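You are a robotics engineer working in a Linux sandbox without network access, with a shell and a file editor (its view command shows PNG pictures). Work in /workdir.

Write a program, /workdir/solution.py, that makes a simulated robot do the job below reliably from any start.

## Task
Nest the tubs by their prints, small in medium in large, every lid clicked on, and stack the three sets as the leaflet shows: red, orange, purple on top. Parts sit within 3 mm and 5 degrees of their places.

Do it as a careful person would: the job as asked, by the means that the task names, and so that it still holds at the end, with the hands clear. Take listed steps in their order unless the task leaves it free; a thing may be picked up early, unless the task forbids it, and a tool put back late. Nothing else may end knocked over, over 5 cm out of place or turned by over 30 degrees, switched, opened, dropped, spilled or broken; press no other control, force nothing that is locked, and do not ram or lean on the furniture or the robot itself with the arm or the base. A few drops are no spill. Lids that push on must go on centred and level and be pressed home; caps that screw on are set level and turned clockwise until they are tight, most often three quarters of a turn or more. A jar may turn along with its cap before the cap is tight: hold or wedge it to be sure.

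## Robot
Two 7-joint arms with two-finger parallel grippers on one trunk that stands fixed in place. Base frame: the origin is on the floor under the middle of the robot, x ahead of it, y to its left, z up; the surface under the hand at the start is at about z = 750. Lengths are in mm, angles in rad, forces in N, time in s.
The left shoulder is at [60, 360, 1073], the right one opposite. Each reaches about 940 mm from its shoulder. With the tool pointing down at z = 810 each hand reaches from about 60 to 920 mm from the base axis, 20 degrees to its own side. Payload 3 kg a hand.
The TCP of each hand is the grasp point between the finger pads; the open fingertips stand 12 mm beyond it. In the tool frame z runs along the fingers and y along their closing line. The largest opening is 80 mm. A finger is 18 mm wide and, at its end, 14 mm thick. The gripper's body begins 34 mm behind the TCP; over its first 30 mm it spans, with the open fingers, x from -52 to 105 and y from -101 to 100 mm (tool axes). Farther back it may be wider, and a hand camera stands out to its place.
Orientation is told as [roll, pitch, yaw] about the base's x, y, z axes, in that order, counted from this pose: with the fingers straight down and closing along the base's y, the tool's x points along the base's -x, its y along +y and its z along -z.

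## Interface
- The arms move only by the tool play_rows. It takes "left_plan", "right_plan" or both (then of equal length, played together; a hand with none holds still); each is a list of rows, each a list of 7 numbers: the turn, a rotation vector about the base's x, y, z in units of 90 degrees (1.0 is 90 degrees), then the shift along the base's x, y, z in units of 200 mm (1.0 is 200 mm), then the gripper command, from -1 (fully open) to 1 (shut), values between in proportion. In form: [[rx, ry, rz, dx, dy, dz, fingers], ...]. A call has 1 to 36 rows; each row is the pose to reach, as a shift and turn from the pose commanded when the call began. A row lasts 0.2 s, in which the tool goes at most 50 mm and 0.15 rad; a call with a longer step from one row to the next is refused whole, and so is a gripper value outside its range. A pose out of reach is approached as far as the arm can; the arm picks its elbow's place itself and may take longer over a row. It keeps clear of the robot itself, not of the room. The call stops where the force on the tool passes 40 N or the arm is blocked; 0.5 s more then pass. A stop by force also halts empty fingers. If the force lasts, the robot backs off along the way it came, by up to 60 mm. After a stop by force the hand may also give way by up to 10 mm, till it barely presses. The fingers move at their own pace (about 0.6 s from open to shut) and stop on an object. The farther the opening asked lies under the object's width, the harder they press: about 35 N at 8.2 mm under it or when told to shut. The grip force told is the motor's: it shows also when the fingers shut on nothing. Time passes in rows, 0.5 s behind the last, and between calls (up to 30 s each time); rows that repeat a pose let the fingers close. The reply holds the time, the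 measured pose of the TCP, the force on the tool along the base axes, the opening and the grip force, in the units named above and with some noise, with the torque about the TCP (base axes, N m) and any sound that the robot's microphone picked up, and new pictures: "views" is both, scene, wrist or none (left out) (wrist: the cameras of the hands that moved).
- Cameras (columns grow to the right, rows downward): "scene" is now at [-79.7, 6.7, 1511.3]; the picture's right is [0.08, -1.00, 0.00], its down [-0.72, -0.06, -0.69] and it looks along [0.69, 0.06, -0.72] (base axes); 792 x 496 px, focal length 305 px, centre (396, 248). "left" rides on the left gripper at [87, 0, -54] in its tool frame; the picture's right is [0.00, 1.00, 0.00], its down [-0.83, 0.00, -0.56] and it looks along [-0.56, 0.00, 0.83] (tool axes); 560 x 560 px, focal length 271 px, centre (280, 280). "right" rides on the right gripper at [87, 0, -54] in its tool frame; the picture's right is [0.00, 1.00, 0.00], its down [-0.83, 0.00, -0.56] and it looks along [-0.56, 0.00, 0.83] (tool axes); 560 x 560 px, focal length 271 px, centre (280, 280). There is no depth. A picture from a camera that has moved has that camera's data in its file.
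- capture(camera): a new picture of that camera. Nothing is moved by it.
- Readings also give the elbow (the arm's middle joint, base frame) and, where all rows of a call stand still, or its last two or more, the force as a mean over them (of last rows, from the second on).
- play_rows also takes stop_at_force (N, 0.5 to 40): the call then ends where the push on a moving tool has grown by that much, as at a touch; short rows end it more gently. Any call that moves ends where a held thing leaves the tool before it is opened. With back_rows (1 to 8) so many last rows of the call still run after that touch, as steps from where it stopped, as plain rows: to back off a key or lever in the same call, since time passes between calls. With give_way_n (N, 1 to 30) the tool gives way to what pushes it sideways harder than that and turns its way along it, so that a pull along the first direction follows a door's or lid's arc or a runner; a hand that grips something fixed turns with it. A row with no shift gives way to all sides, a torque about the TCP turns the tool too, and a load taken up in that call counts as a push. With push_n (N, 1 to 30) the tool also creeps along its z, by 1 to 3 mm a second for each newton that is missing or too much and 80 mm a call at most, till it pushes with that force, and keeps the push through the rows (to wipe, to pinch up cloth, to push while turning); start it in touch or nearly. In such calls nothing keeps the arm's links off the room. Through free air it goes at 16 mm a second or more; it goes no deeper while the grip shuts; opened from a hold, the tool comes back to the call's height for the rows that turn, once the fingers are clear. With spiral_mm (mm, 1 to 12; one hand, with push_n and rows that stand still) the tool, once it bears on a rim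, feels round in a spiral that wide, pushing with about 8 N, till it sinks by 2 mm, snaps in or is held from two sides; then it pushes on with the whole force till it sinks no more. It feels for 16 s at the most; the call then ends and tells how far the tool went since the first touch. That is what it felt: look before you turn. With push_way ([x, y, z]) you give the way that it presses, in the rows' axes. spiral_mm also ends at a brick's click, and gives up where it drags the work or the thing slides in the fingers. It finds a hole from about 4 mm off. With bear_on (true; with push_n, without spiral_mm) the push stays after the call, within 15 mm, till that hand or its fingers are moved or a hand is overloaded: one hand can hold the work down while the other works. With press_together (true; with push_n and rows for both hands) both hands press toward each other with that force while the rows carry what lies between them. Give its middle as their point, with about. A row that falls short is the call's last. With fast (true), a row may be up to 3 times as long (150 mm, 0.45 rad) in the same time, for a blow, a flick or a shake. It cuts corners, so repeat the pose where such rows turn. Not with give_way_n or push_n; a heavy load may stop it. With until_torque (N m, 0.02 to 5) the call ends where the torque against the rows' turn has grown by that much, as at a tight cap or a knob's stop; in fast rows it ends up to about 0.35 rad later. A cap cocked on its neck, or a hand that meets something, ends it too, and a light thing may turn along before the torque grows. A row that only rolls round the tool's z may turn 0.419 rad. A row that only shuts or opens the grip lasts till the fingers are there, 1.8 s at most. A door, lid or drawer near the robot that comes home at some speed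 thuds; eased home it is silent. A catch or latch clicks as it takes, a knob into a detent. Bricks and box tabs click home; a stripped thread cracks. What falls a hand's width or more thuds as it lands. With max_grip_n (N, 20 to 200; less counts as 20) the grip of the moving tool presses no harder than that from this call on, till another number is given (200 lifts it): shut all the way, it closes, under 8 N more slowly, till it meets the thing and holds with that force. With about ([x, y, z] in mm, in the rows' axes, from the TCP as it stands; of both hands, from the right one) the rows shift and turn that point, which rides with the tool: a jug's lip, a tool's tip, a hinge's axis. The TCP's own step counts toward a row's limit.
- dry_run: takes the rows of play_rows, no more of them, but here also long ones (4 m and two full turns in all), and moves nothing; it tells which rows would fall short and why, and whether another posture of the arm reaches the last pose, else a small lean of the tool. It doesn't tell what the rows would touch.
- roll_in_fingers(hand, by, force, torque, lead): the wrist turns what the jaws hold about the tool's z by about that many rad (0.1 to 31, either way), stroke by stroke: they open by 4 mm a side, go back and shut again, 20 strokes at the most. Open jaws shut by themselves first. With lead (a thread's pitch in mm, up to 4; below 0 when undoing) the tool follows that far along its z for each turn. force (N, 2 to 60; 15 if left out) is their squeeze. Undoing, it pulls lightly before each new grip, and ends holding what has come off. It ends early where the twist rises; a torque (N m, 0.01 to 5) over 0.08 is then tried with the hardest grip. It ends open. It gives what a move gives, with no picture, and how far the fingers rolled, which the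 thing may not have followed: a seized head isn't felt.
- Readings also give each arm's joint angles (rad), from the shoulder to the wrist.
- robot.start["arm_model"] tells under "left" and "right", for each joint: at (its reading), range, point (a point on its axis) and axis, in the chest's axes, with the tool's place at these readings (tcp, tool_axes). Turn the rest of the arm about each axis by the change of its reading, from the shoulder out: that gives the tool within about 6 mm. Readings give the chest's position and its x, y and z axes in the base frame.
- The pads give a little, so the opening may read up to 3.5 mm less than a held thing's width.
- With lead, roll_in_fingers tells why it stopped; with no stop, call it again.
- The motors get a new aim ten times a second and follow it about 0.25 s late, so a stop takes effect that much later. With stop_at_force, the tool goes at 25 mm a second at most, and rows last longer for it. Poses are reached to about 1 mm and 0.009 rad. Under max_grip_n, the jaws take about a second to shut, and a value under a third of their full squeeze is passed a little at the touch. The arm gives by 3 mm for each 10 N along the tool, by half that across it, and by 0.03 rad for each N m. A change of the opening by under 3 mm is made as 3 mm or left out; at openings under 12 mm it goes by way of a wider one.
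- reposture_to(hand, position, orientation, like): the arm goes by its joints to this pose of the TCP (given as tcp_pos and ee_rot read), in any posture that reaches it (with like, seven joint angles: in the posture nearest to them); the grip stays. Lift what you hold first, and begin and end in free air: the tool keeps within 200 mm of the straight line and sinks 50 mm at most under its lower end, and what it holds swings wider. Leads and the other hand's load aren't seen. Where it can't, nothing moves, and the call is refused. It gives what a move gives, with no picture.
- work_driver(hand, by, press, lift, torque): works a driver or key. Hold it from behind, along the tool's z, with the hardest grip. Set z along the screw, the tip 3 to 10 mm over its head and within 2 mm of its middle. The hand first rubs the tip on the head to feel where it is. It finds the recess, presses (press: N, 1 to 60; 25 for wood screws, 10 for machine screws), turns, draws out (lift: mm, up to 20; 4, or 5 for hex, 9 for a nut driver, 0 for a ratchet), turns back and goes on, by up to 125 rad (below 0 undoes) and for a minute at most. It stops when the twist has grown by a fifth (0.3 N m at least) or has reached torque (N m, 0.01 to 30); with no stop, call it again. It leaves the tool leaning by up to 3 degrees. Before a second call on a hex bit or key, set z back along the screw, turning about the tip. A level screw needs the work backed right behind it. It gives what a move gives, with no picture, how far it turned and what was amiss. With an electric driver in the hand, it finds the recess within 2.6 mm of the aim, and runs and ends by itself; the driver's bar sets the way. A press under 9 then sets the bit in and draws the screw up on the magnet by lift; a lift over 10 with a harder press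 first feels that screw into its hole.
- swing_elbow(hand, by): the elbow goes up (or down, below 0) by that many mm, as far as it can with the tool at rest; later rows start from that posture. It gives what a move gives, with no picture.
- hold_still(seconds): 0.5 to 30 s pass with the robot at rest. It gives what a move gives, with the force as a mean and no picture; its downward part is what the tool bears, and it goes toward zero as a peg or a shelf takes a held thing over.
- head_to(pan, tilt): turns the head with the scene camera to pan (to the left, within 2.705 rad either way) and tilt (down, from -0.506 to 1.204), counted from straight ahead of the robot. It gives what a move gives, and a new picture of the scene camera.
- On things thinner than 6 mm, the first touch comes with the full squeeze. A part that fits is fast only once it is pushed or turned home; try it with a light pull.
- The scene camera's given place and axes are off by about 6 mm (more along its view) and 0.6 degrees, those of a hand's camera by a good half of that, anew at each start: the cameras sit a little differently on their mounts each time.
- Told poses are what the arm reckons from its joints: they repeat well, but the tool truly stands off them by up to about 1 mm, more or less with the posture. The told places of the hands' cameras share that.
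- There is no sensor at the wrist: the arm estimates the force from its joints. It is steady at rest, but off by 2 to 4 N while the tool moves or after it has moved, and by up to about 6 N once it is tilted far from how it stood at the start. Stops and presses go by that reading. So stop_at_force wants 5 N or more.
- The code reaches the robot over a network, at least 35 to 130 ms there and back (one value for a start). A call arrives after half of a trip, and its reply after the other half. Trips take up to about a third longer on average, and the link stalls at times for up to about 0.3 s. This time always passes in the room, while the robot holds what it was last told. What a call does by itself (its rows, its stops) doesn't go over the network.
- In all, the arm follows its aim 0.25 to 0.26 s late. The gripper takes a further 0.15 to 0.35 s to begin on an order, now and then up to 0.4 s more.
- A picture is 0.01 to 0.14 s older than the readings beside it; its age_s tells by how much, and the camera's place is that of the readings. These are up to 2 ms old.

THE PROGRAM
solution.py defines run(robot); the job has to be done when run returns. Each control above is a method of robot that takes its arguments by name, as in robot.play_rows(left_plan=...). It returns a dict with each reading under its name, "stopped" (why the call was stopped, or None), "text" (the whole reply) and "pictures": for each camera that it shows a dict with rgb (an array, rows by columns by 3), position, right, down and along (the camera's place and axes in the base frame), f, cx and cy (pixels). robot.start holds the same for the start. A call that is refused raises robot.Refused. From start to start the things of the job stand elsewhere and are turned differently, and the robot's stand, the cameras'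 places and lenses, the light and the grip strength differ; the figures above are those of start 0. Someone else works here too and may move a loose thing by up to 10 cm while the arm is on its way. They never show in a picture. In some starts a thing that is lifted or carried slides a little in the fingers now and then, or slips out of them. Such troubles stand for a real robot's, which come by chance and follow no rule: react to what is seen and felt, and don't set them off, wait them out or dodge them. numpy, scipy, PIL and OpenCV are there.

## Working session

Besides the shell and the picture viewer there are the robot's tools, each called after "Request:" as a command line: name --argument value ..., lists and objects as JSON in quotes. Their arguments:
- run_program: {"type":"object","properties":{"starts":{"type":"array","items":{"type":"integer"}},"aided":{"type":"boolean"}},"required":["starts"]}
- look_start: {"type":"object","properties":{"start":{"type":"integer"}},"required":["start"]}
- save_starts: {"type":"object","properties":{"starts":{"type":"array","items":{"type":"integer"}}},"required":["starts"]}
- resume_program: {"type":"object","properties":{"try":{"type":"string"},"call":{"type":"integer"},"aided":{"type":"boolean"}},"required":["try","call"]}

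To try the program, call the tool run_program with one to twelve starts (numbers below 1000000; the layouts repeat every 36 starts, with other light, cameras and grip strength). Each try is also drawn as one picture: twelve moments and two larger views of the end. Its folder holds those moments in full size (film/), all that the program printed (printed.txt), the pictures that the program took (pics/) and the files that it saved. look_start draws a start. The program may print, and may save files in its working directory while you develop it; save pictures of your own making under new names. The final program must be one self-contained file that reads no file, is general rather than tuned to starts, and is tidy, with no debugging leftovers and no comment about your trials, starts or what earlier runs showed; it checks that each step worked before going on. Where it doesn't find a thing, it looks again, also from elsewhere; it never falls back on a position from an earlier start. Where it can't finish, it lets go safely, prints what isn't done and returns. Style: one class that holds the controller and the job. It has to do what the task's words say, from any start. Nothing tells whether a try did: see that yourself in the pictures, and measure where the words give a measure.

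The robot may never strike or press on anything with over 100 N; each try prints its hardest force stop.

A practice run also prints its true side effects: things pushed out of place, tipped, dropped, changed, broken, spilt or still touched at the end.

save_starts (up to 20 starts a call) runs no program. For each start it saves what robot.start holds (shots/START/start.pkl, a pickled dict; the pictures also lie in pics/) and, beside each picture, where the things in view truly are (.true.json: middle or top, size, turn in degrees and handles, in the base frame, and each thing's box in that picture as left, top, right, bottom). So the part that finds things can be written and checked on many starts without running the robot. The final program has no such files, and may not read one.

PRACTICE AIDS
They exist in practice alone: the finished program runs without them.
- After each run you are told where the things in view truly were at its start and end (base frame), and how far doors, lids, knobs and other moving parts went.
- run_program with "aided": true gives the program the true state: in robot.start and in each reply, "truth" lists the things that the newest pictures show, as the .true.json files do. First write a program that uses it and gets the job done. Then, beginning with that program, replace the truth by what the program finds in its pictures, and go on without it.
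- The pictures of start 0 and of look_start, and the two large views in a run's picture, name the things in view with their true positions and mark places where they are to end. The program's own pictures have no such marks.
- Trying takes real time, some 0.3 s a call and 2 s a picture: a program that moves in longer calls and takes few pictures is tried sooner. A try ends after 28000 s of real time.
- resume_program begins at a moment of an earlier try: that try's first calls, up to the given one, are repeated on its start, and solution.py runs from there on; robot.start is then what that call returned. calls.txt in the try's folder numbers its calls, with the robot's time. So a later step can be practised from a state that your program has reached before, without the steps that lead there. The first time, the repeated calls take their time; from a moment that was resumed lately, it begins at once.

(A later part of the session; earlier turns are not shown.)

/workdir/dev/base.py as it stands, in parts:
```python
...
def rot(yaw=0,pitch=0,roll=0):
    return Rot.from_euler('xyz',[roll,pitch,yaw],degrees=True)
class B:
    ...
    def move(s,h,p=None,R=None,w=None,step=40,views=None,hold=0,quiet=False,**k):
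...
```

View /workdir/pics/a.png

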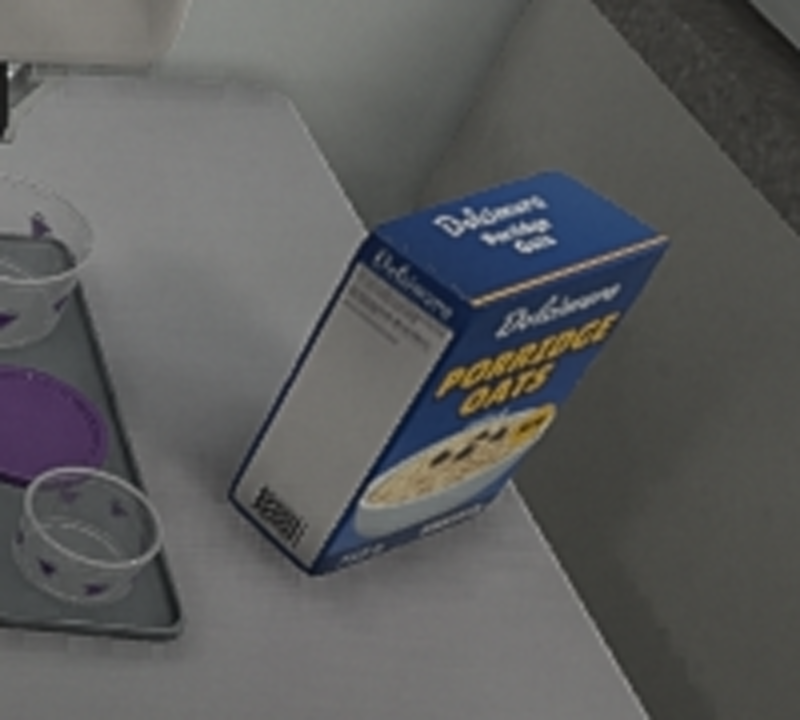

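```bash
cd /workdir; python3 - <<'E'
import pickle,numpy as np
S=pickle.load(open('shots/1/start.pkl','rb')); P=S['pictures']['scene']
def ray(u,v): u=560+u/4;v=170+v/4; return np.array(P['along'])+np.array(P['right'])*(u-P['cx'])/P['f']+np.array(P['down'])*(v-P['cy'])/P['f']
c=np.array(P['position'])
for b,t in(((232,497),(372,233)),((315,573),(470,305))):
    d=ray(*b);p=c+d*(750-c[2])/d[2]; d=ray(*t); k=np.dot(p[:2]-c[:2],d[:2])/np.dot(d[:2],d[:2]); print(p.round(),(c+k*d).round())
for t in((555,172),(668,238)):
    d=ray(*t); print((c+d*(930-c[2])/d[2]).round())
E
cat > dev/exp2.py <<'E'
def run(robot):
    b=B(robot); D={'truth':robot.start['truth'],'views':[]}
    def shot(h,tag):
        o=robot.capture(camera=h); b.o=o
        D['views'].append(dict(tag=tag,hand=h,pic=o['pictures'][h],pos=o[h+'_tcp_pos'],rot=o[h+'_ee_rot'],truth=o['truth'],q=o[h+'_joint angles']))
    T={t['name']:t['centre'] for t in D['truth']}
    b.move('right',[490,-430,1030],quiet=True)
    for x,y in((490,70),(720,70),(720,320),(720,570),(490,570),(490,320)):
        b.move('left',[x,y,1030],w=80,quiet=True); shot('left','survey')
    b.move('left',[450,420,1030],quiet=True)
    for x,y in((490,-430),(720,-430),(720,-180),(490,-180)):
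        b.move('right',[x,y,1030],quiet=True); shot('right','survey')
    c=np.array(T['large printed tub'][:2]); S=np.array([T['small lid'][0]-150,50.])
    h='right'
    sh=np.array([60,-360.]); u=c-sh; u/=np.linalg.norm(u); a=np.degrees(np.arctan2(u[1],u[0]))
    def R(t): return rot(a)*rot(0,-t)*rot(-90)
    g=np.array([*(c-u*54),812]); ax=R(20).apply([0,0,-1])
    b.move(h,[*(c-u*110),930],rot(a),quiet=True); shot(h,'far')
    b.move(h,g-ax*100,R(20),w=30,quiet=True); shot(h,'far')
    b.move(h,g-ax*30,quiet=True)
    b.move(h,g,step=4,stop_at_force=8)
    b.move(h,w=0,hold=6,max_grip_n=20)
    b.move(h,g-ax*100,step=15,quiet=True)
    q=np.array([*(S-u*50),906])
    b.move(h,q,R(7),quiet=True)
    b.move(h,q-[0,0,80],step=15,quiet=True)
    b.move(h,q-[0,0,100],step=1.5,stop_at_force=6)
    b.move(h,w=25,hold=3,quiet=True)
    b.move(h,q,quiet=True)
    for h in('right','left'):
        for yaw,dz,back,tilt in((-80,80,45,0),(-40,130,45,0),(0,80,45,0),(0,200,70,0),(0,60,0,0),(0,100,-20,20),(0,100,70,-20),(40,130,45,0),(80,80,45,0)):
            b.move(h,np.array([*S,818+dz])+rot(yaw).apply([back,0,0]),rot(yaw,tilt),w=80,quiet=True,hold=1); shot(h,'calib')
        b.move(h,[450,-400 if h=='right' else 400,1000],rot(),quiet=True)
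    h='left'
    for n in('small lid','large lid','large orange lid','small printed tub','medium printed tub','medium orange print tub','small orange print tub'):
        p=np.array(T[n],float); b.move(h,[p[0]+20,p[1],880],quiet=True,hold=1); shot(h,n)
    pickle.dump(D,open('data.pkl','wb'))
E
cat dev/base.py dev/exp2.py > solution.py
```

```text
[ 635. -487.  750.] [ 636. -485.  961.]
[ 578. -517.  750.] [ 581. -513.  961.]
[ 743. -641.  930.]
[ 685. -676.  930.]
```

Request:
run_program --starts '[22,13,19,30,26]' --aided true

```text
start 22: the program crashed; ended at 3 s after 3 calls; force stops 0; side effects: none; picture: runs/009_start22/film.png
truly, at the start (base frame, mm): large printed tub middle [838.0, -77.0, 784.0], turned -50.0 degrees; medium printed tub middle [670.0, 38.0, 778.0], turned -90.0 degrees; small printed tub middle [529.0, 141.0, 772.0], turned -85.0 degrees; large orange print tub middle [716.0, 461.0, 789.0], turned -90.0 degrees; medium orange print tub middle [631.0, 319.0, 783.0], turned -90.0 degrees; small orange print tub middle [485.0, 479.0, 777.0], turned -90.0 degrees; large grape print tub middle [701.0, -440.0, 789.0], turned -90.0 degrees; medium grape print tub middle [615.0, -298.0, 783.0], turned -90.0 degrees; small grape print tub middle [470.0, -459.0, 777.0], turned -90.0 degrees; large lid middle [700.0, 168.0, 755.0], turned -91.0 degrees; medium lid middle [606.0, -166.0, 755.0], turned -90.0 degrees; small lid middle [555.0, -17.0, 755.0], turned -85.0 degrees; large orange lid middle [506.0, 333.0, 760.0], turned -90.0 degrees; medium orange lid middle [592.0, 469.0, 760.0], turned -90.0 degrees; small orange lid middle [734.0, 317.0, 760.0], turned -90.0 degrees; large purple lid middle [490.0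, -313.0, 760.0], turned -90.0 degrees
truly, at the end (base frame, mm): large printed tub middle [838.0, -77.0, 784.0], turned -50.0 degrees; medium printed tub middle [670.0, 38.0, 778.0], turned -90.0 degrees; small printed tub middle [529.0, 141.0, 772.0], turned -85.0 degrees; large orange print tub middle [716.0, 461.0, 789.0], turned -90.0 degrees; medium orange print tub middle [631.0, 319.0, 783.0], turned -90.0 degrees; small orange print tub middle [485.0, 479.0, 777.0], turned -90.0 degrees; large grape print tub middle [701.0, -440.0, 789.0], turned -90.0 degrees; medium grape print tub middle [615.0, -298.0, 783.0], turned -90.0 degrees; small grape print tub middle [470.0, -459.0, 777.0], turned -90.0 degrees; large lid middle [700.0, 168.0, 755.0], turned -91.0 degrees; medium lid middle [606.0, -166.0, 755.0], turned -90.0 degrees; small lid middle [555.0, -17.0, 755.0], turned -85.0 degrees; large orange lid middle [506.0, 333.0, 760.0], turned -90.0 degrees; medium orange lid middle [592.0, 469.0, 760.0], turned -90.0 degrees; small orange lid middle [734.0, 317.0, 760.0], turned -90.0 degrees; large purple lid middle [490.0, -313.0, 760.0], turned -90.0 degrees
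Traceback (most recent call last):
  File "solution.py", line 71, in run
    b.move('left',[x,y,1030],w=80,quiet=True); shot('left','survey')
                                               ~~~~^^^^^^^^^^^^^^^^^
  File "solution.py", line 67, in shot
    D['views'].append(dict(tag=tag,hand=h,pic=o['pictures'][h],pos=o[h+'_tcp_pos'],rot=o[h+'_ee_rot'],truth=o['truth'],q=o[h+'_joint angles']))
                                                                   ~^^^^^^^^^^^^^^
KeyError: 'left_tcp_pos'

start 13: the program crashed; ended at 5 s after 3 calls; force stops 0; side effects: none; picture: runs/009_start13/film.png
truly, at the start (base frame, mm): large printed tub middle [893.0, 80.0, 784.0], turned -147.0 degrees; medium printed tub middle [720.0, 238.0, 778.0], turned -90.0 degrees; small printed tub middle [579.0, 327.0, 772.0], turned -88.0 degrees; large orange print tub middle [766.0, 661.0, 789.0], turned -90.0 degrees; medium orange print tub middle [681.0, 519.0, 783.0], turned -90.0 degrees; small orange print tub middle [535.0, 679.0, 777.0], turned -90.0 degrees; large grape print tub middle [738.0, -243.0, 789.0], turned -89.0 degrees; medium grape print tub middle [649.0, -103.0, 783.0], turned -89.0 degrees; small grape print tub middle [507.0, -267.0, 777.0], turned -89.0 degrees; large lid middle [728.0, 379.0, 755.0], turned -90.0 degrees; medium lid middle [656.0, 34.0, 755.0], turned -90.0 degrees; small lid middle [598.0, 167.0, 755.0], turned -88.0 degrees; large orange lid middle [556.0, 533.0, 760.0], turned -90.0 degrees; medium orange lid middle [642.0, 669.0, 760.0], turned -90.0 degrees; small orange lid middle [784.0, 517.0, 760.0], turned -90.0 degrees; large purple lid middle [524.0, -120.0, 760.0], turned -89.0 degrees
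truly, at the end (base frame, mm): large printed tub middle [893.0, 80.0, 784.0], turned -147.0 degrees; medium printed tub middle [720.0, 238.0, 778.0], turned -90.0 degrees; small printed tub middle [579.0, 327.0, 772.0], turned -88.0 degrees; large orange print tub middle [766.0, 661.0, 789.0], turned -90.0 degrees; medium orange print tub middle [681.0, 519.0, 783.0], turned -90.0 degrees; small orange print tub middle [535.0, 679.0, 777.0], turned -90.0 degrees; large grape print tub middle [738.0, -243.0, 789.0], turned -89.0 degrees; medium grape print tub middle [649.0, -103.0, 783.0], turned -89.0 degrees; small grape print tub middle [507.0, -267.0, 777.0], turned -89.0 degrees; large lid middle [728.0, 379.0, 755.0], turned -90.0 degrees; medium lid middle [656.0, 34.0, 755.0], turned -90.0 degrees; small lid middle [598.0, 167.0, 755.0], turned -88.0 degrees; large orange lid middle [556.0, 533.0, 760.0], turned -90.0 degrees; medium orange lid middle [642.0, 669.0, 760.0], turned -90.0 degrees; small orange lid middle [784.0, 517.0, 760.0], turned -90.0 degrees; large purple lid middle [524.0, -120.0, 760.0], turned -89.0 degrees
Traceback (most recent call last):
  File "solution.py", line 71, in run
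    b.move('left',[x,y,1030],w=80,quiet=True); shot('left','survey')
                                               ~~~~^^^^^^^^^^^^^^^^^
  File "solution.py", line 67, in shot
    D['views'].append(dict(tag=tag,hand=h,pic=o['pictures'][h],pos=o[h+'_tcp_pos'],rot=o[h+'_ee_rot'],truth=o['truth'],q=o[h+'_joint angles']))
                                                                   ~^^^^^^^^^^^^^^
KeyError: 'left_tcp_pos'

start 19: the program crashed; ended at 3 s after 3 calls; force stops 0; side effects: none; picture: runs/009_start19/film.png
truly, at the start (base frame, mm): large printed tub middle [744.0, -225.0, 784.0], turned 94.0 degrees; medium printed tub middle [670.0, -62.0, 778.0], turned -90.0 degrees; small printed tub middle [562.0, 26.0, 772.0], turned -97.0 degrees; large orange print tub middle [716.0, 361.0, 789.0], turned -90.0 degrees; medium orange print tub middle [631.0, 219.0, 783.0], turned -90.0 degrees; small orange print tub middle [485.0, 379.0, 777.0], turned -90.0 degrees; large grape print tub middle [675.0, -561.0, 789.0], turned -90.0 degrees; medium grape print tub middle [590.0, -420.0, 783.0], turned -90.0 degrees; small grape print tub middle [444.0, -581.0, 777.0], turned -90.0 degrees; large lid middle [700.0, 77.0, 755.0], turned -92.0 degrees; medium lid middle [606.0, -266.0, 755.0], turned -90.0 degrees; small lid middle [553.0, -134.0, 755.0], turned -97.0 degrees; large orange lid middle [506.0, 233.0, 760.0], turned -90.0 degrees; medium orange lid middle [592.0, 369.0, 760.0], turned -90.0 degrees; small orange lid middle [734.0, 217.0, 760.0], turned -90.0 degrees; large purple lid middle [465.0, -434.0, 760.0], turned -90.0 degrees
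truly, at the end (base frame, mm): large printed tub middle [744.0, -225.0, 784.0], turned 94.0 degrees; medium printed tub middle [670.0, -62.0, 778.0], turned -90.0 degrees; small printed tub middle [562.0, 26.0, 772.0], turned -97.0 degrees; large orange print tub middle [716.0, 361.0, 789.0], turned -90.0 degrees; medium orange print tub middle [631.0, 219.0, 783.0], turned -90.0 degrees; small orange print tub middle [485.0, 379.0, 777.0], turned -90.0 degrees; large grape print tub middle [675.0, -561.0, 789.0], turned -90.0 degrees; medium grape print tub middle [590.0, -420.0, 783.0], turned -90.0 degrees; small grape print tub middle [444.0, -581.0, 777.0], turned -90.0 degrees; large lid middle [700.0, 77.0, 755.0], turned -92.0 degrees; medium lid middle [606.0, -266.0, 755.0], turned -90.0 degrees; small lid middle [553.0, -134.0, 755.0], turned -97.0 degrees; large orange lid middle [506.0, 233.0, 760.0], turned -90.0 degrees; medium orange lid middle [592.0, 369.0, 760.0], turned -90.0 degrees; small orange lid middle [734.0, 217.0, 760.0], turned -90.0 degrees; large purple lid middle [465.0, -434.0, 760.0], turned -90.0 degrees
Traceback (most recent call last):
  File "solution.py", line 71, in run
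    b.move('left',[x,y,1030],w=80,quiet=True); shot('left','survey')
                                               ~~~~^^^^^^^^^^^^^^^^^
  File "solution.py", line 67, in shot
    D['views'].append(dict(tag=tag,hand=h,pic=o['pictures'][h],pos=o[h+'_tcp_pos'],rot=o[h+'_ee_rot'],truth=o['truth'],q=o[h+'_joint angles']))
                                                                   ~^^^^^^^^^^^^^^
KeyError: 'left_tcp_pos'

start 30: the program crashed; ended at 4 s after 3 calls; force stops 0; side effects: none; picture: runs/009_start30/film.png
truly, at the start (base frame, mm): large printed tub middle [905.0, -81.0, 784.0], turned -171.0 degrees; medium printed tub middle [770.0, 88.0, 778.0], turned -90.0 degrees; small printed tub middle [631.0, 231.0, 772.0], turned 172.0 degrees; large orange print tub middle [816.0, 511.0, 789.0], turned -90.0 degrees; medium orange print tub middle [731.0, 369.0, 783.0], turned -90.0 degrees; small orange print tub middle [585.0, 529.0, 777.0], turned -90.0 degrees; large grape print tub middle [811.0, -392.0, 789.0], turned -91.0 degrees; medium grape print tub middle [730.0, -248.0, 783.0], turned -91.0 degrees; small grape print tub middle [580.0, -404.0, 777.0], turned -91.0 degrees; large lid middle [773.0, 227.0, 755.0], turned -87.0 degrees; medium lid middle [706.0, -116.0, 755.0], turned -90.0 degrees; small lid middle [655.0, 33.0, 755.0], turned -92.0 degrees; large orange lid middle [606.0, 383.0, 760.0], turned -90.0 degrees; medium orange lid middle [692.0, 519.0, 760.0], turned -90.0 degrees; small orange lid middle [834.0, 367.0, 760.0], turned -90.0 degrees; large purple lid middle [604.0, -259.0, 760.0], turned -91.0 degrees
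truly, at the end (base frame, mm): large printed tub middle [905.0, -81.0, 784.0], turned -171.0 degrees; medium printed tub middle [770.0, 88.0, 778.0], turned -90.0 degrees; small printed tub middle [631.0, 231.0, 772.0], turned 172.0 degrees; large orange print tub middle [816.0, 511.0, 789.0], turned -90.0 degrees; medium orange print tub middle [731.0, 369.0, 783.0], turned -90.0 degrees; small orange print tub middle [585.0, 529.0, 777.0], turned -90.0 degrees; large grape print tub middle [811.0, -392.0, 789.0], turned -91.0 degrees; medium grape print tub middle [730.0, -248.0, 783.0], turned -91.0 degrees; small grape print tub middle [580.0, -404.0, 777.0], turned -91.0 degrees; large lid middle [773.0, 227.0, 755.0], turned -87.0 degrees; medium lid middle [706.0, -116.0, 755.0], turned -90.0 degrees; small lid middle [655.0, 33.0, 755.0], turned -92.0 degrees; large orange lid middle [606.0, 383.0, 760.0], turned -90.0 degrees; medium orange lid middle [692.0, 519.0, 760.0], turned -90.0 degrees; small orange lid middle [834.0, 367.0, 760.0], turned -90.0 degrees; large purple lid middle [604.0, -259.0, 760.0], turned -91.0 degrees
Traceback (most recent call last):
  File "solution.py", line 71, in run
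    b.move('left',[x,y,1030],w=80,quiet=True); shot('left','survey')
                                               ~~~~^^^^^^^^^^^^^^^^^
  File "solution.py", line 67, in shot
    D['views'].append(dict(tag=tag,hand=h,pic=o['pictures'][h],pos=o[h+'_tcp_pos'],rot=o[h+'_ee_rot'],truth=o['truth'],q=o[h+'_joint angles']))
                                                                   ~^^^^^^^^^^^^^^
KeyError: 'left_tcp_pos'

start 26: the program crashed; ended at 3 s after 3 calls; force stops 0; side effects: none; picture: runs/009_start26/film.png
truly, at the start (base frame, mm): large printed tub middle [840.0, -16.0, 784.0], turned -123.0 degrees; medium printed tub middle [677.0, 84.0, 778.0], turned -90.0 degrees; small printed tub middle [536.0, 234.0, 772.0], turned -31.0 degrees; large orange print tub middle [716.0, 511.0, 789.0], turned -90.0 degrees; medium orange print tub middle [631.0, 369.0, 783.0], turned -90.0 degrees; small orange print tub middle [485.0, 529.0, 777.0], turned -90.0 degrees; large grape print tub middle [714.0, -392.0, 789.0], turned -90.0 degrees; medium grape print tub middle [629.0, -250.0, 783.0], turned -90.0 degrees; small grape print tub middle [483.0, -410.0, 777.0], turned -90.0 degrees; large lid middle [678.0, 229.0, 755.0], turned -90.0 degrees; medium lid middle [612.0, -119.0, 755.0], turned -90.0 degrees; small lid middle [541.0, 12.0, 755.0], turned -95.0 degrees; large orange lid middle [506.0, 383.0, 760.0], turned -90.0 degrees; medium orange lid middle [592.0, 519.0, 760.0], turned -90.0 degrees; small orange lid middle [734.0, 367.0, 760.0], turned -90.0 degrees; large purple lid middle [504.0, -264.0, 760.0], turned -90.0 degrees
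truly, at the end (base frame, mm): large printed tub middle [840.0, -16.0, 784.0], turned -123.0 degrees; medium printed tub middle [677.0, 84.0, 778.0], turned -90.0 degrees; small printed tub middle [536.0, 234.0, 772.0], turned -31.0 degrees; large orange print tub middle [716.0, 511.0, 789.0], turned -90.0 degrees; medium orange print tub middle [631.0, 369.0, 783.0], turned -90.0 degrees; small orange print tub middle [485.0, 529.0, 777.0], turned -90.0 degrees; large grape print tub middle [714.0, -392.0, 789.0], turned -90.0 degrees; medium grape print tub middle [629.0, -250.0, 783.0], turned -90.0 degrees; small grape print tub middle [483.0, -410.0, 777.0], turned -90.0 degrees; large lid middle [678.0, 229.0, 755.0], turned -90.0 degrees; medium lid middle [612.0, -119.0, 755.0], turned -90.0 degrees; small lid middle [541.0, 12.0, 755.0], turned -95.0 degrees; large orange lid middle [506.0, 383.0, 760.0], turned -90.0 degrees; medium orange lid middle [592.0, 519.0, 760.0], turned -90.0 degrees; small orange lid middle [734.0, 367.0, 760.0], turned -90.0 degrees; large purple lid middle [504.0, -264.0, 760.0], turned -90.0 degrees
Traceback (most recent call last):
  File "solution.py", line 71, in run
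    b.move('left',[x,y,1030],w=80,quiet=True); shot('left','survey')
                                               ~~~~^^^^^^^^^^^^^^^^^
  File "solution.py", line 67, in shot
    D['views'].append(dict(tag=tag,hand=h,pic=o['pictures'][h],pos=o[h+'_tcp_pos'],rot=o[h+'_ee_rot'],truth=o['truth'],q=o[h+'_joint angles']))
                                                                   ~^^^^^^^^^^^^^^
KeyError: 'left_tcp_pos'
```

```bash
cd /workdir; ls runs; cat runs/009*/printed.txt | cut -c1-200
```

```text
002_start1
004_start0
005_start0
006_start0
007_start0
008_start0
009_start13
009_start19
009_start22
009_start26
009_start30
Traceback (most recent call last):
  File "solution.py", line 71, in run
    b.move('left',[x,y,1030],w=80,quiet=True); shot('left','survey')
                                               ~~~~^^^^^^^^^^^^^^^^^
  File "solution.py", line 67, in shot
    D['views'].append(dict(tag=tag,hand=h,pic=o['pictures'][h],pos=o[h+'_tcp_pos'],rot=o[h+'_ee_rot'],truth=o['truth'],q=o[h+'_joint angles']))
                                                                   ~^^^^^^^^^^^^^^
KeyError: 'left_tcp_pos'
Traceback (most recent call last):
  File "solution.py", line 71, in run
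    b.move('left',[x,y,1030],w=80,quiet=True); shot('left','survey')
                                               ~~~~^^^^^^^^^^^^^^^^^
  File "solution.py", line 67, in shot
    D['views'].append(dict(tag=tag,hand=h,pic=o['pictures'][h],pos=o[h+'_tcp_pos'],rot=o[h+'_ee_rot'],truth=o['truth'],q=o[h+'_joint angles']))
                                                                   ~^^^^^^^^^^^^^^
KeyError: 'left_tcp_pos'
Traceback (most recent call last):
  File "solution.py", line 71, in run
    b.move('left',[x,y,1030],w=80,quiet=True); shot('left','survey')
                                               ~~~~^^^^^^^^^^^^^^^^^
  File "solution.py", line 67, in shot
    D['views'].append(dict(tag=tag,hand=h,pic=o['pictures'][h],pos=o[h+'_tcp_pos'],rot=o[h+'_ee_rot'],truth=o['truth'],q=o[h+'_joint angles']))
                                                                   ~^^^^^^^^^^^^^^
KeyError: 'left_tcp_pos'
Traceback (most recent call last):
  File "solution.py", line 71, in run
    b.move('left',[x,y,1030],w=80,quiet=True); shot('left','survey')
                                               ~~~~^^^^^^^^^^^^^^^^^
  File "solution.py", line 67, in shot
    D['views'].append(dict(tag=tag,hand=h,pic=o['pictures'][h],pos=o[h+'_tcp_pos'],rot=o[h+'_ee_rot'],truth=o['truth'],q=o[h+'_joint angles']))
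                                                                   ~^^^^^^^^^^^^^^
KeyError: 'left_tcp_pos'
Traceback (most recent call last):
  File "solution.py", line 71, in run
    b.move('left',[x,y,1030],w=80,quiet=True); shot('left','survey')
                                               ~~~~^^^^^^^^^^^^^^^^^
  File "solution.py", line 67, in shot
    D['views'].append(dict(tag=tag,hand=h,pic=o['pictures'][h],pos=o[h+'_tcp_pos'],rot=o[h+'_ee_rot'],truth=o['truth'],q=o[h+'_joint angles']))
                                                                   ~^^^^^^^^^^^^^^
KeyError: 'left_tcp_pos'
```

```bash
cd /workdir; sed -i "s/o=robot.capture(camera=h); b.o=o/o={**b.o,**robot.capture(camera=h)}/" dev/exp2.py; cat dev/base.py dev/exp2.py > solution.py; rm -r runs/009*
```

```text
(no output)
```

Request:
run_program --starts '[22,13,19,30]' --aided true

```text
start 22: the program ran to its end; ended at 103 s after 87 calls; force stops 0; side effects: none; picture: runs/010_start22/film.png
truly, at the start (base frame, mm): large printed tub middle [838.0, -77.0, 784.0], turned -50.0 degrees; medium printed tub middle [670.0, 38.0, 778.0], turned -90.0 degrees; small printed tub middle [529.0, 141.0, 772.0], turned -85.0 degrees; large orange print tub middle [716.0, 461.0, 789.0], turned -90.0 degrees; medium orange print tub middle [631.0, 319.0, 783.0], turned -90.0 degrees; small orange print tub middle [485.0, 479.0, 777.0], turned -90.0 degrees; large grape print tub middle [701.0, -440.0, 789.0], turned -90.0 degrees; medium grape print tub middle [615.0, -298.0, 783.0], turned -90.0 degrees; small grape print tub middle [470.0, -459.0, 777.0], turned -90.0 degrees; large lid middle [700.0, 168.0, 755.0], turned -91.0 degrees; medium lid middle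 [606.0, -166.0, 755.0], turned -90.0 degrees; small lid middle [555.0, -17.0, 755.0], turned -85.0 degrees; large orange lid middle [506.0, 333.0, 760.0], turned -90.0 degrees; medium orange lid middle [592.0, 469.0, 760.0], turned -90.0 degrees; small orange lid middle [734.0, 317.0, 760.0], turned -90.0 degrees; large purple lid middle [490.0, -313.0, 760.0], turned -90.0 degrees
truly, at the end (base frame, mm): large printed tub middle [401.0, 73.0, 784.0], turned -20.0 degrees; medium printed tub middle [670.0, 38.0, 778.0], turned -90.0 degrees; small printed tub middle [529.0, 141.0, 772.0], turned -85.0 degrees; large orange print tub middle [716.0, 461.0, 789.0], turned -90.0 degrees; medium orange print tub middle [631.0, 319.0, 783.0], turned -90.0 degrees; small orange print tub middle [485.0, 479.0, 777.0], turned -90.0 degrees; large grape print tub middle [701.0, -440.0, 789.0], turned -90.0 degrees; medium grape print tub middle [615.0, -298.0, 783.0], turned -90.0 degrees; small grape print tub middle [470.0, -459.0, 777.0], turned -90.0 degrees; large lid middle [700.0, 168.0, 755.0], turned -91.0 degrees; medium lid middle [606.0, -166.0, 755.0], turned -90.0 degrees; small lid middle [555.0, -17.0, 755.0], turned -85.0 degrees; large orange lid middle [506.0, 333.0, 760.0], turned -90.0 degrees; medium orange lid middle [592.0, 469.0, 760.0], turned -90.0 degrees; small orange lid middle [734.0, 317.0, 760.0], turned -90.0 degrees; large purple lid middle [490.0, -313.0, 760.0], turned -90.0 degrees
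right to [787.3 -95.5 812. ] at [786.9, -96.3, 811.8] [0.349, 0.0, -1.222] F [-1.4, -2.8, 3.7] T [0.18, 0.19, 0.08] w 30.0 0.1 |  []
right to [787.3 -95.5 812. ] at [787.0, -96.3, 811.7] [0.349, 0.002, -1.222] F [-1.3, -2.7, 3.3] T [0.14, 0.21, 0.04] w 2.5 20.4 |  []
right to [358.   32.9 806. ] at [357.7, 32.4, 814.0] [0.126, 0.002, -1.22] F [0.4, -2.1, 3.3] T [0.35, 0.16, 0.01] w 2.5 20.8 | stopped in row 11 (right hand): the force on the tool changed by as much as was asked; the []

start 13: the program ran to its end; ended at 104 s after 87 calls; force stops 0; side effects: none; picture: runs/010_start13/film.png
truly, at the start (base frame, mm): large printed tub middle [893.0, 80.0, 784.0], turned -147.0 degrees; medium printed tub middle [720.0, 238.0, 778.0], turned -90.0 degrees; small printed tub middle [579.0, 327.0, 772.0], turned -88.0 degrees; large orange print tub middle [766.0, 661.0, 789.0], turned -90.0 degrees; medium orange print tub middle [681.0, 519.0, 783.0], turned -90.0 degrees; small orange print tub middle [535.0, 679.0, 777.0], turned -90.0 degrees; large grape print tub middle [738.0, -243.0, 789.0], turned -89.0 degrees; medium grape print tub middle [649.0, -103.0, 783.0], turned -89.0 degrees; small grape print tub middle [507.0, -267.0, 777.0], turned -89.0 degrees; large lid middle [728.0, 379.0, 755.0], turned -90.0 degrees; medium lid middle [656.0, 34.0, 755.0], turned -90.0 degrees; small lid middle [598.0, 167.0, 755.0], turned -88.0 degrees; large orange lid middle [556.0, 533.0, 760.0], turned -90.0 degrees; medium orange lid middle [642.0, 669.0, 760.0], turned -90.0 degrees; small orange lid middle [784.0, 517.0, 760.0], turned -90.0 degrees; large purple lid middle [524.0, -120.0, 760.0], turned -89.0 degrees
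truly, at the end (base frame, mm): large printed tub middle [893.0, 80.0, 784.0], turned -147.0 degrees; medium printed tub middle [720.0, 238.0, 778.0], turned -90.0 degrees; small printed tub middle [579.0, 327.0, 772.0], turned -88.0 degrees; large orange print tub middle [766.0, 661.0, 789.0], turned -90.0 degrees; medium orange print tub middle [681.0, 519.0, 783.0], turned -90.0 degrees; small orange print tub middle [535.0, 679.0, 777.0], turned -90.0 degrees; large grape print tub middle [738.0, -243.0, 789.0], turned -89.0 degrees; medium grape print tub middle [649.0, -103.0, 783.0], turned -89.0 degrees; small grape print tub middle [507.0, -267.0, 777.0], turned -89.0 degrees; large lid middle [728.0, 379.0, 755.0], turned -90.0 degrees; medium lid middle [656.0, 34.0, 755.0], turned -90.0 degrees; small lid middle [598.0, 167.0, 755.0], turned -88.0 degrees; large orange lid middle [556.0, 533.0, 760.0], turned -90.0 degrees; medium orange lid middle [642.0, 669.0, 760.0], turned -90.0 degrees; small orange lid middle [784.0, 517.0, 760.0], turned -90.0 degrees; large purple lid middle [524.0, -120.0, 760.0], turned -89.0 degrees
right to [845.3  54.8 812. ] at [830.3, 45.7, 853.7] [0.349, -0.005, -1.082] F [2.2, -0.2, 1.7] T [0.03, 0.07, -0.13] w 29.8 0.0 |  ['right hand out of reach, approached as far as the arm can: row 2 (row 2: the arm is stretched; short by 4.0 mm and 0.0 rad)']
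right to [830.3  45.7 853.7] at [830.4, 45.7, 854.0] [0.349, -0.005, -1.082] F [2.2, -0.2, 1.7] T [0.03, 0.06, -0.12] w 0.0 9.2 |  []
right to [403.8  26.6 806. ] at [404.2, 26.4, 806.2] [0.122, 0.005, -1.091] F [0.8, -0.1, 1.5] T [0.03, -0.01, -0.09] w 0.0 9.4 |  []

start 19: the program ran to its end; ended at 102 s after 87 calls; force stops 0; side effects: none; picture: runs/010_start19/film.png
truly, at the start (base frame, mm): large printed tub middle [744.0, -225.0, 784.0], turned 94.0 degrees; medium printed tub middle [670.0, -62.0, 778.0], turned -90.0 degrees; small printed tub middle [562.0, 26.0, 772.0], turned -97.0 degrees; large orange print tub middle [716.0, 361.0, 789.0], turned -90.0 degrees; medium orange print tub middle [631.0, 219.0, 783.0], turned -90.0 degrees; small orange print tub middle [485.0, 379.0, 777.0], turned -90.0 degrees; large grape print tub middle [675.0, -561.0, 789.0], turned -90.0 degrees; medium grape print tub middle [590.0, -420.0, 783.0], turned -90.0 degrees; small grape print tub middle [444.0, -581.0, 777.0], turned -90.0 degrees; large lid middle [700.0, 77.0, 755.0], turned -92.0 degrees; medium lid middle [606.0, -266.0, 755.0], turned -90.0 degrees; small lid middle [553.0, -134.0, 755.0], turned -97.0 degrees; large orange lid middle [506.0, 233.0, 760.0], turned -90.0 degrees; medium orange lid middle [592.0, 369.0, 760.0], turned -90.0 degrees; small orange lid middle [734.0, 217.0, 760.0], turned -90.0 degrees; large purple lid middle [465.0, -434.0, 760.0], turned -90.0 degrees
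truly, at the end (base frame, mm): large printed tub middle [409.0, 52.0, 784.0], turned 95.0 degrees; medium printed tub middle [670.0, -62.0, 778.0], turned -90.0 degrees; small printed tub middle [562.0, 26.0, 772.0], turned -97.0 degrees; large orange print tub middle [716.0, 361.0, 789.0], turned -90.0 degrees; medium orange print tub middle [631.0, 219.0, 783.0], turned -90.0 degrees; small orange print tub middle [485.0, 379.0, 777.0], turned -90.0 degrees; large grape print tub middle [675.0, -561.0, 789.0], turned -90.0 degrees; medium grape print tub middle [590.0, -420.0, 783.0], turned -90.0 degrees; small grape print tub middle [444.0, -581.0, 777.0], turned -90.0 degrees; large lid middle [700.0, 77.0, 755.0], turned -92.0 degrees; medium lid middle [606.0, -266.0, 755.0], turned -90.0 degrees; small lid middle [553.0, -134.0, 755.0], turned -97.0 degrees; large orange lid middle [506.0, 233.0, 760.0], turned -90.0 degrees; medium orange lid middle [592.0, 369.0, 760.0], turned -90.0 degrees; small orange lid middle [734.0, 217.0, 760.0], turned -90.0 degrees; large purple lid middle [465.0, -434.0, 760.0], turned -90.0 degrees
right to [ 691.  -235.5  812. ] at [691.2, -235.8, 811.5] [0.347, 0.002, -1.377] F [-1.0, -0.2, 2.8] T [-0.11, 0.0, 0.05] w 30.4 0.0 |  []
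right to [ 691.  -235.5  812. ] at [691.2, -235.8, 811.4] [0.346, 0.002, -1.377] F [-0.8, -0.2, 2.7] T [-0.11, 0.04, 0.04] w 3.8 20.4 |  []
right to [353.9  40.3 806. ] at [354.0, 40.8, 814.8] [0.127, -0.003, -1.375] F [0.8, 0.2, 1.1] T [-0.08, 0.11, 0.1] w 3.8 20.2 | stopped in row 10 (right hand): the force on the tool changed by as much as was asked; the []

start 30: the program ran to its end; ended at 105 s after 87 calls; force stops 0; side effects: none; picture: runs/010_start30/film.png
truly, at the start (base frame, mm): large printed tub middle [905.0, -81.0, 784.0], turned -171.0 degrees; medium printed tub middle [770.0, 88.0, 778.0], turned -90.0 degrees; small printed tub middle [631.0, 231.0, 772.0], turned 172.0 degrees; large orange print tub middle [816.0, 511.0, 789.0], turned -90.0 degrees; medium orange print tub middle [731.0, 369.0, 783.0], turned -90.0 degrees; small orange print tub middle [585.0, 529.0, 777.0], turned -90.0 degrees; large grape print tub middle [811.0, -392.0, 789.0], turned -91.0 degrees; medium grape print tub middle [730.0, -248.0, 783.0], turned -91.0 degrees; small grape print tub middle [580.0, -404.0, 777.0], turned -91.0 degrees; large lid middle [773.0, 227.0, 755.0], turned -87.0 degrees; medium lid middle [706.0, -116.0, 755.0], turned -90.0 degrees; small lid middle [655.0, 33.0, 755.0], turned -92.0 degrees; large orange lid middle [606.0, 383.0, 760.0], turned -90.0 degrees; medium orange lid middle [692.0, 519.0, 760.0], turned -90.0 degrees; small orange lid middle [834.0, 367.0, 760.0], turned -90.0 degrees; large purple lid middle [604.0, -259.0, 760.0], turned -91.0 degrees
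truly, at the end (base frame, mm): large printed tub middle [510.0, 52.0, 784.0], turned -171.0 degrees; medium printed tub middle [770.0, 88.0, 778.0], turned -90.0 degrees; small printed tub middle [631.0, 231.0, 772.0], turned 172.0 degrees; large orange print tub middle [816.0, 511.0, 789.0], turned -90.0 degrees; medium orange print tub middle [731.0, 369.0, 783.0], turned -90.0 degrees; small orange print tub middle [585.0, 529.0, 777.0], turned -90.0 degrees; large grape print tub middle [811.0, -392.0, 789.0], turned -91.0 degrees; medium grape print tub middle [730.0, -248.0, 783.0], turned -91.0 degrees; small grape print tub middle [580.0, -404.0, 777.0], turned -91.0 degrees; large lid middle [773.0, 227.0, 755.0], turned -87.0 degrees; medium lid middle [706.0, -116.0, 755.0], turned -90.0 degrees; small lid middle [655.0, 33.0, 755.0], turned -92.0 degrees; large orange lid middle [606.0, 383.0, 760.0], turned -90.0 degrees; medium orange lid middle [692.0, 519.0, 760.0], turned -90.0 degrees; small orange lid middle [834.0, 367.0, 760.0], turned -90.0 degrees; large purple lid middle [604.0, -259.0, 760.0], turned -91.0 degrees
right to [853.7 -97.9 812. ] at [853.1, -98.2, 811.8] [0.347, 0.0, -1.249] F [1.2, 0.2, 0.2] T [-0.05, 0.14, -0.03] w 29.4 0.0 |  []
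right to [853.7 -97.9 812. ] at [853.0, -98.2, 811.5] [0.346, 0.0, -1.249] F [1.7, 0.7, -0.2] T [-0.13, 0.16, -0.04] w 3.8 21.9 |  []
right to [457.5  34.3 806. ] at [457.7, 34.6, 813.1] [0.124, 0.002, -1.249] F [-0.3, 1.3, 0.3] T [-0.25, -0.09, 0.02] w 3.8 22.3 | stopped in row 12 (right hand): the force on the tool changed by as much as was asked; the []
```

```bash
cd /workdir; ls runs
```

```text
002_start1
004_start0
005_start0
006_start0
007_start0
008_start0
010_start13
010_start19
010_start22
010_start30
```

```bash
cd /workdir; python3 - <<'E'
import pickle,cv2,numpy as np
ims=[]
for s,idx in((22,(0,1,3,8)),(13,(0,1,4,6)),(30,(1,2,7,9))):
    D=pickle.load(open(f'runs/010_start{s}/data.pkl','rb'))
    ims.append(np.hstack([cv2.resize(D['views'][i]['pic']['rgb'][::-1,::-1,::-1],(490,490),interpolation=cv2.INTER_AREA) for i in idx]))
cv2.imwrite('pics/a.png',np.vstack(ims))
D=pickle.load(open(f'runs/010_start30/data.pkl','rb'))
V=[v for v in D['views'] if v['tag']=='calib']
ims=[np.clip(v['pic']['rgb'][::-1,::-1,::-1]*1.3,0,255).astype('uint8') for v in (V[0],V[2],V[3],V[4],V[5],V[6])]
cv2.imwrite('pics/b.png',np.vstack([np.hstack(ims[:3]),np.hstack(ims[3:])]))
E
```

```text
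(no output)
```

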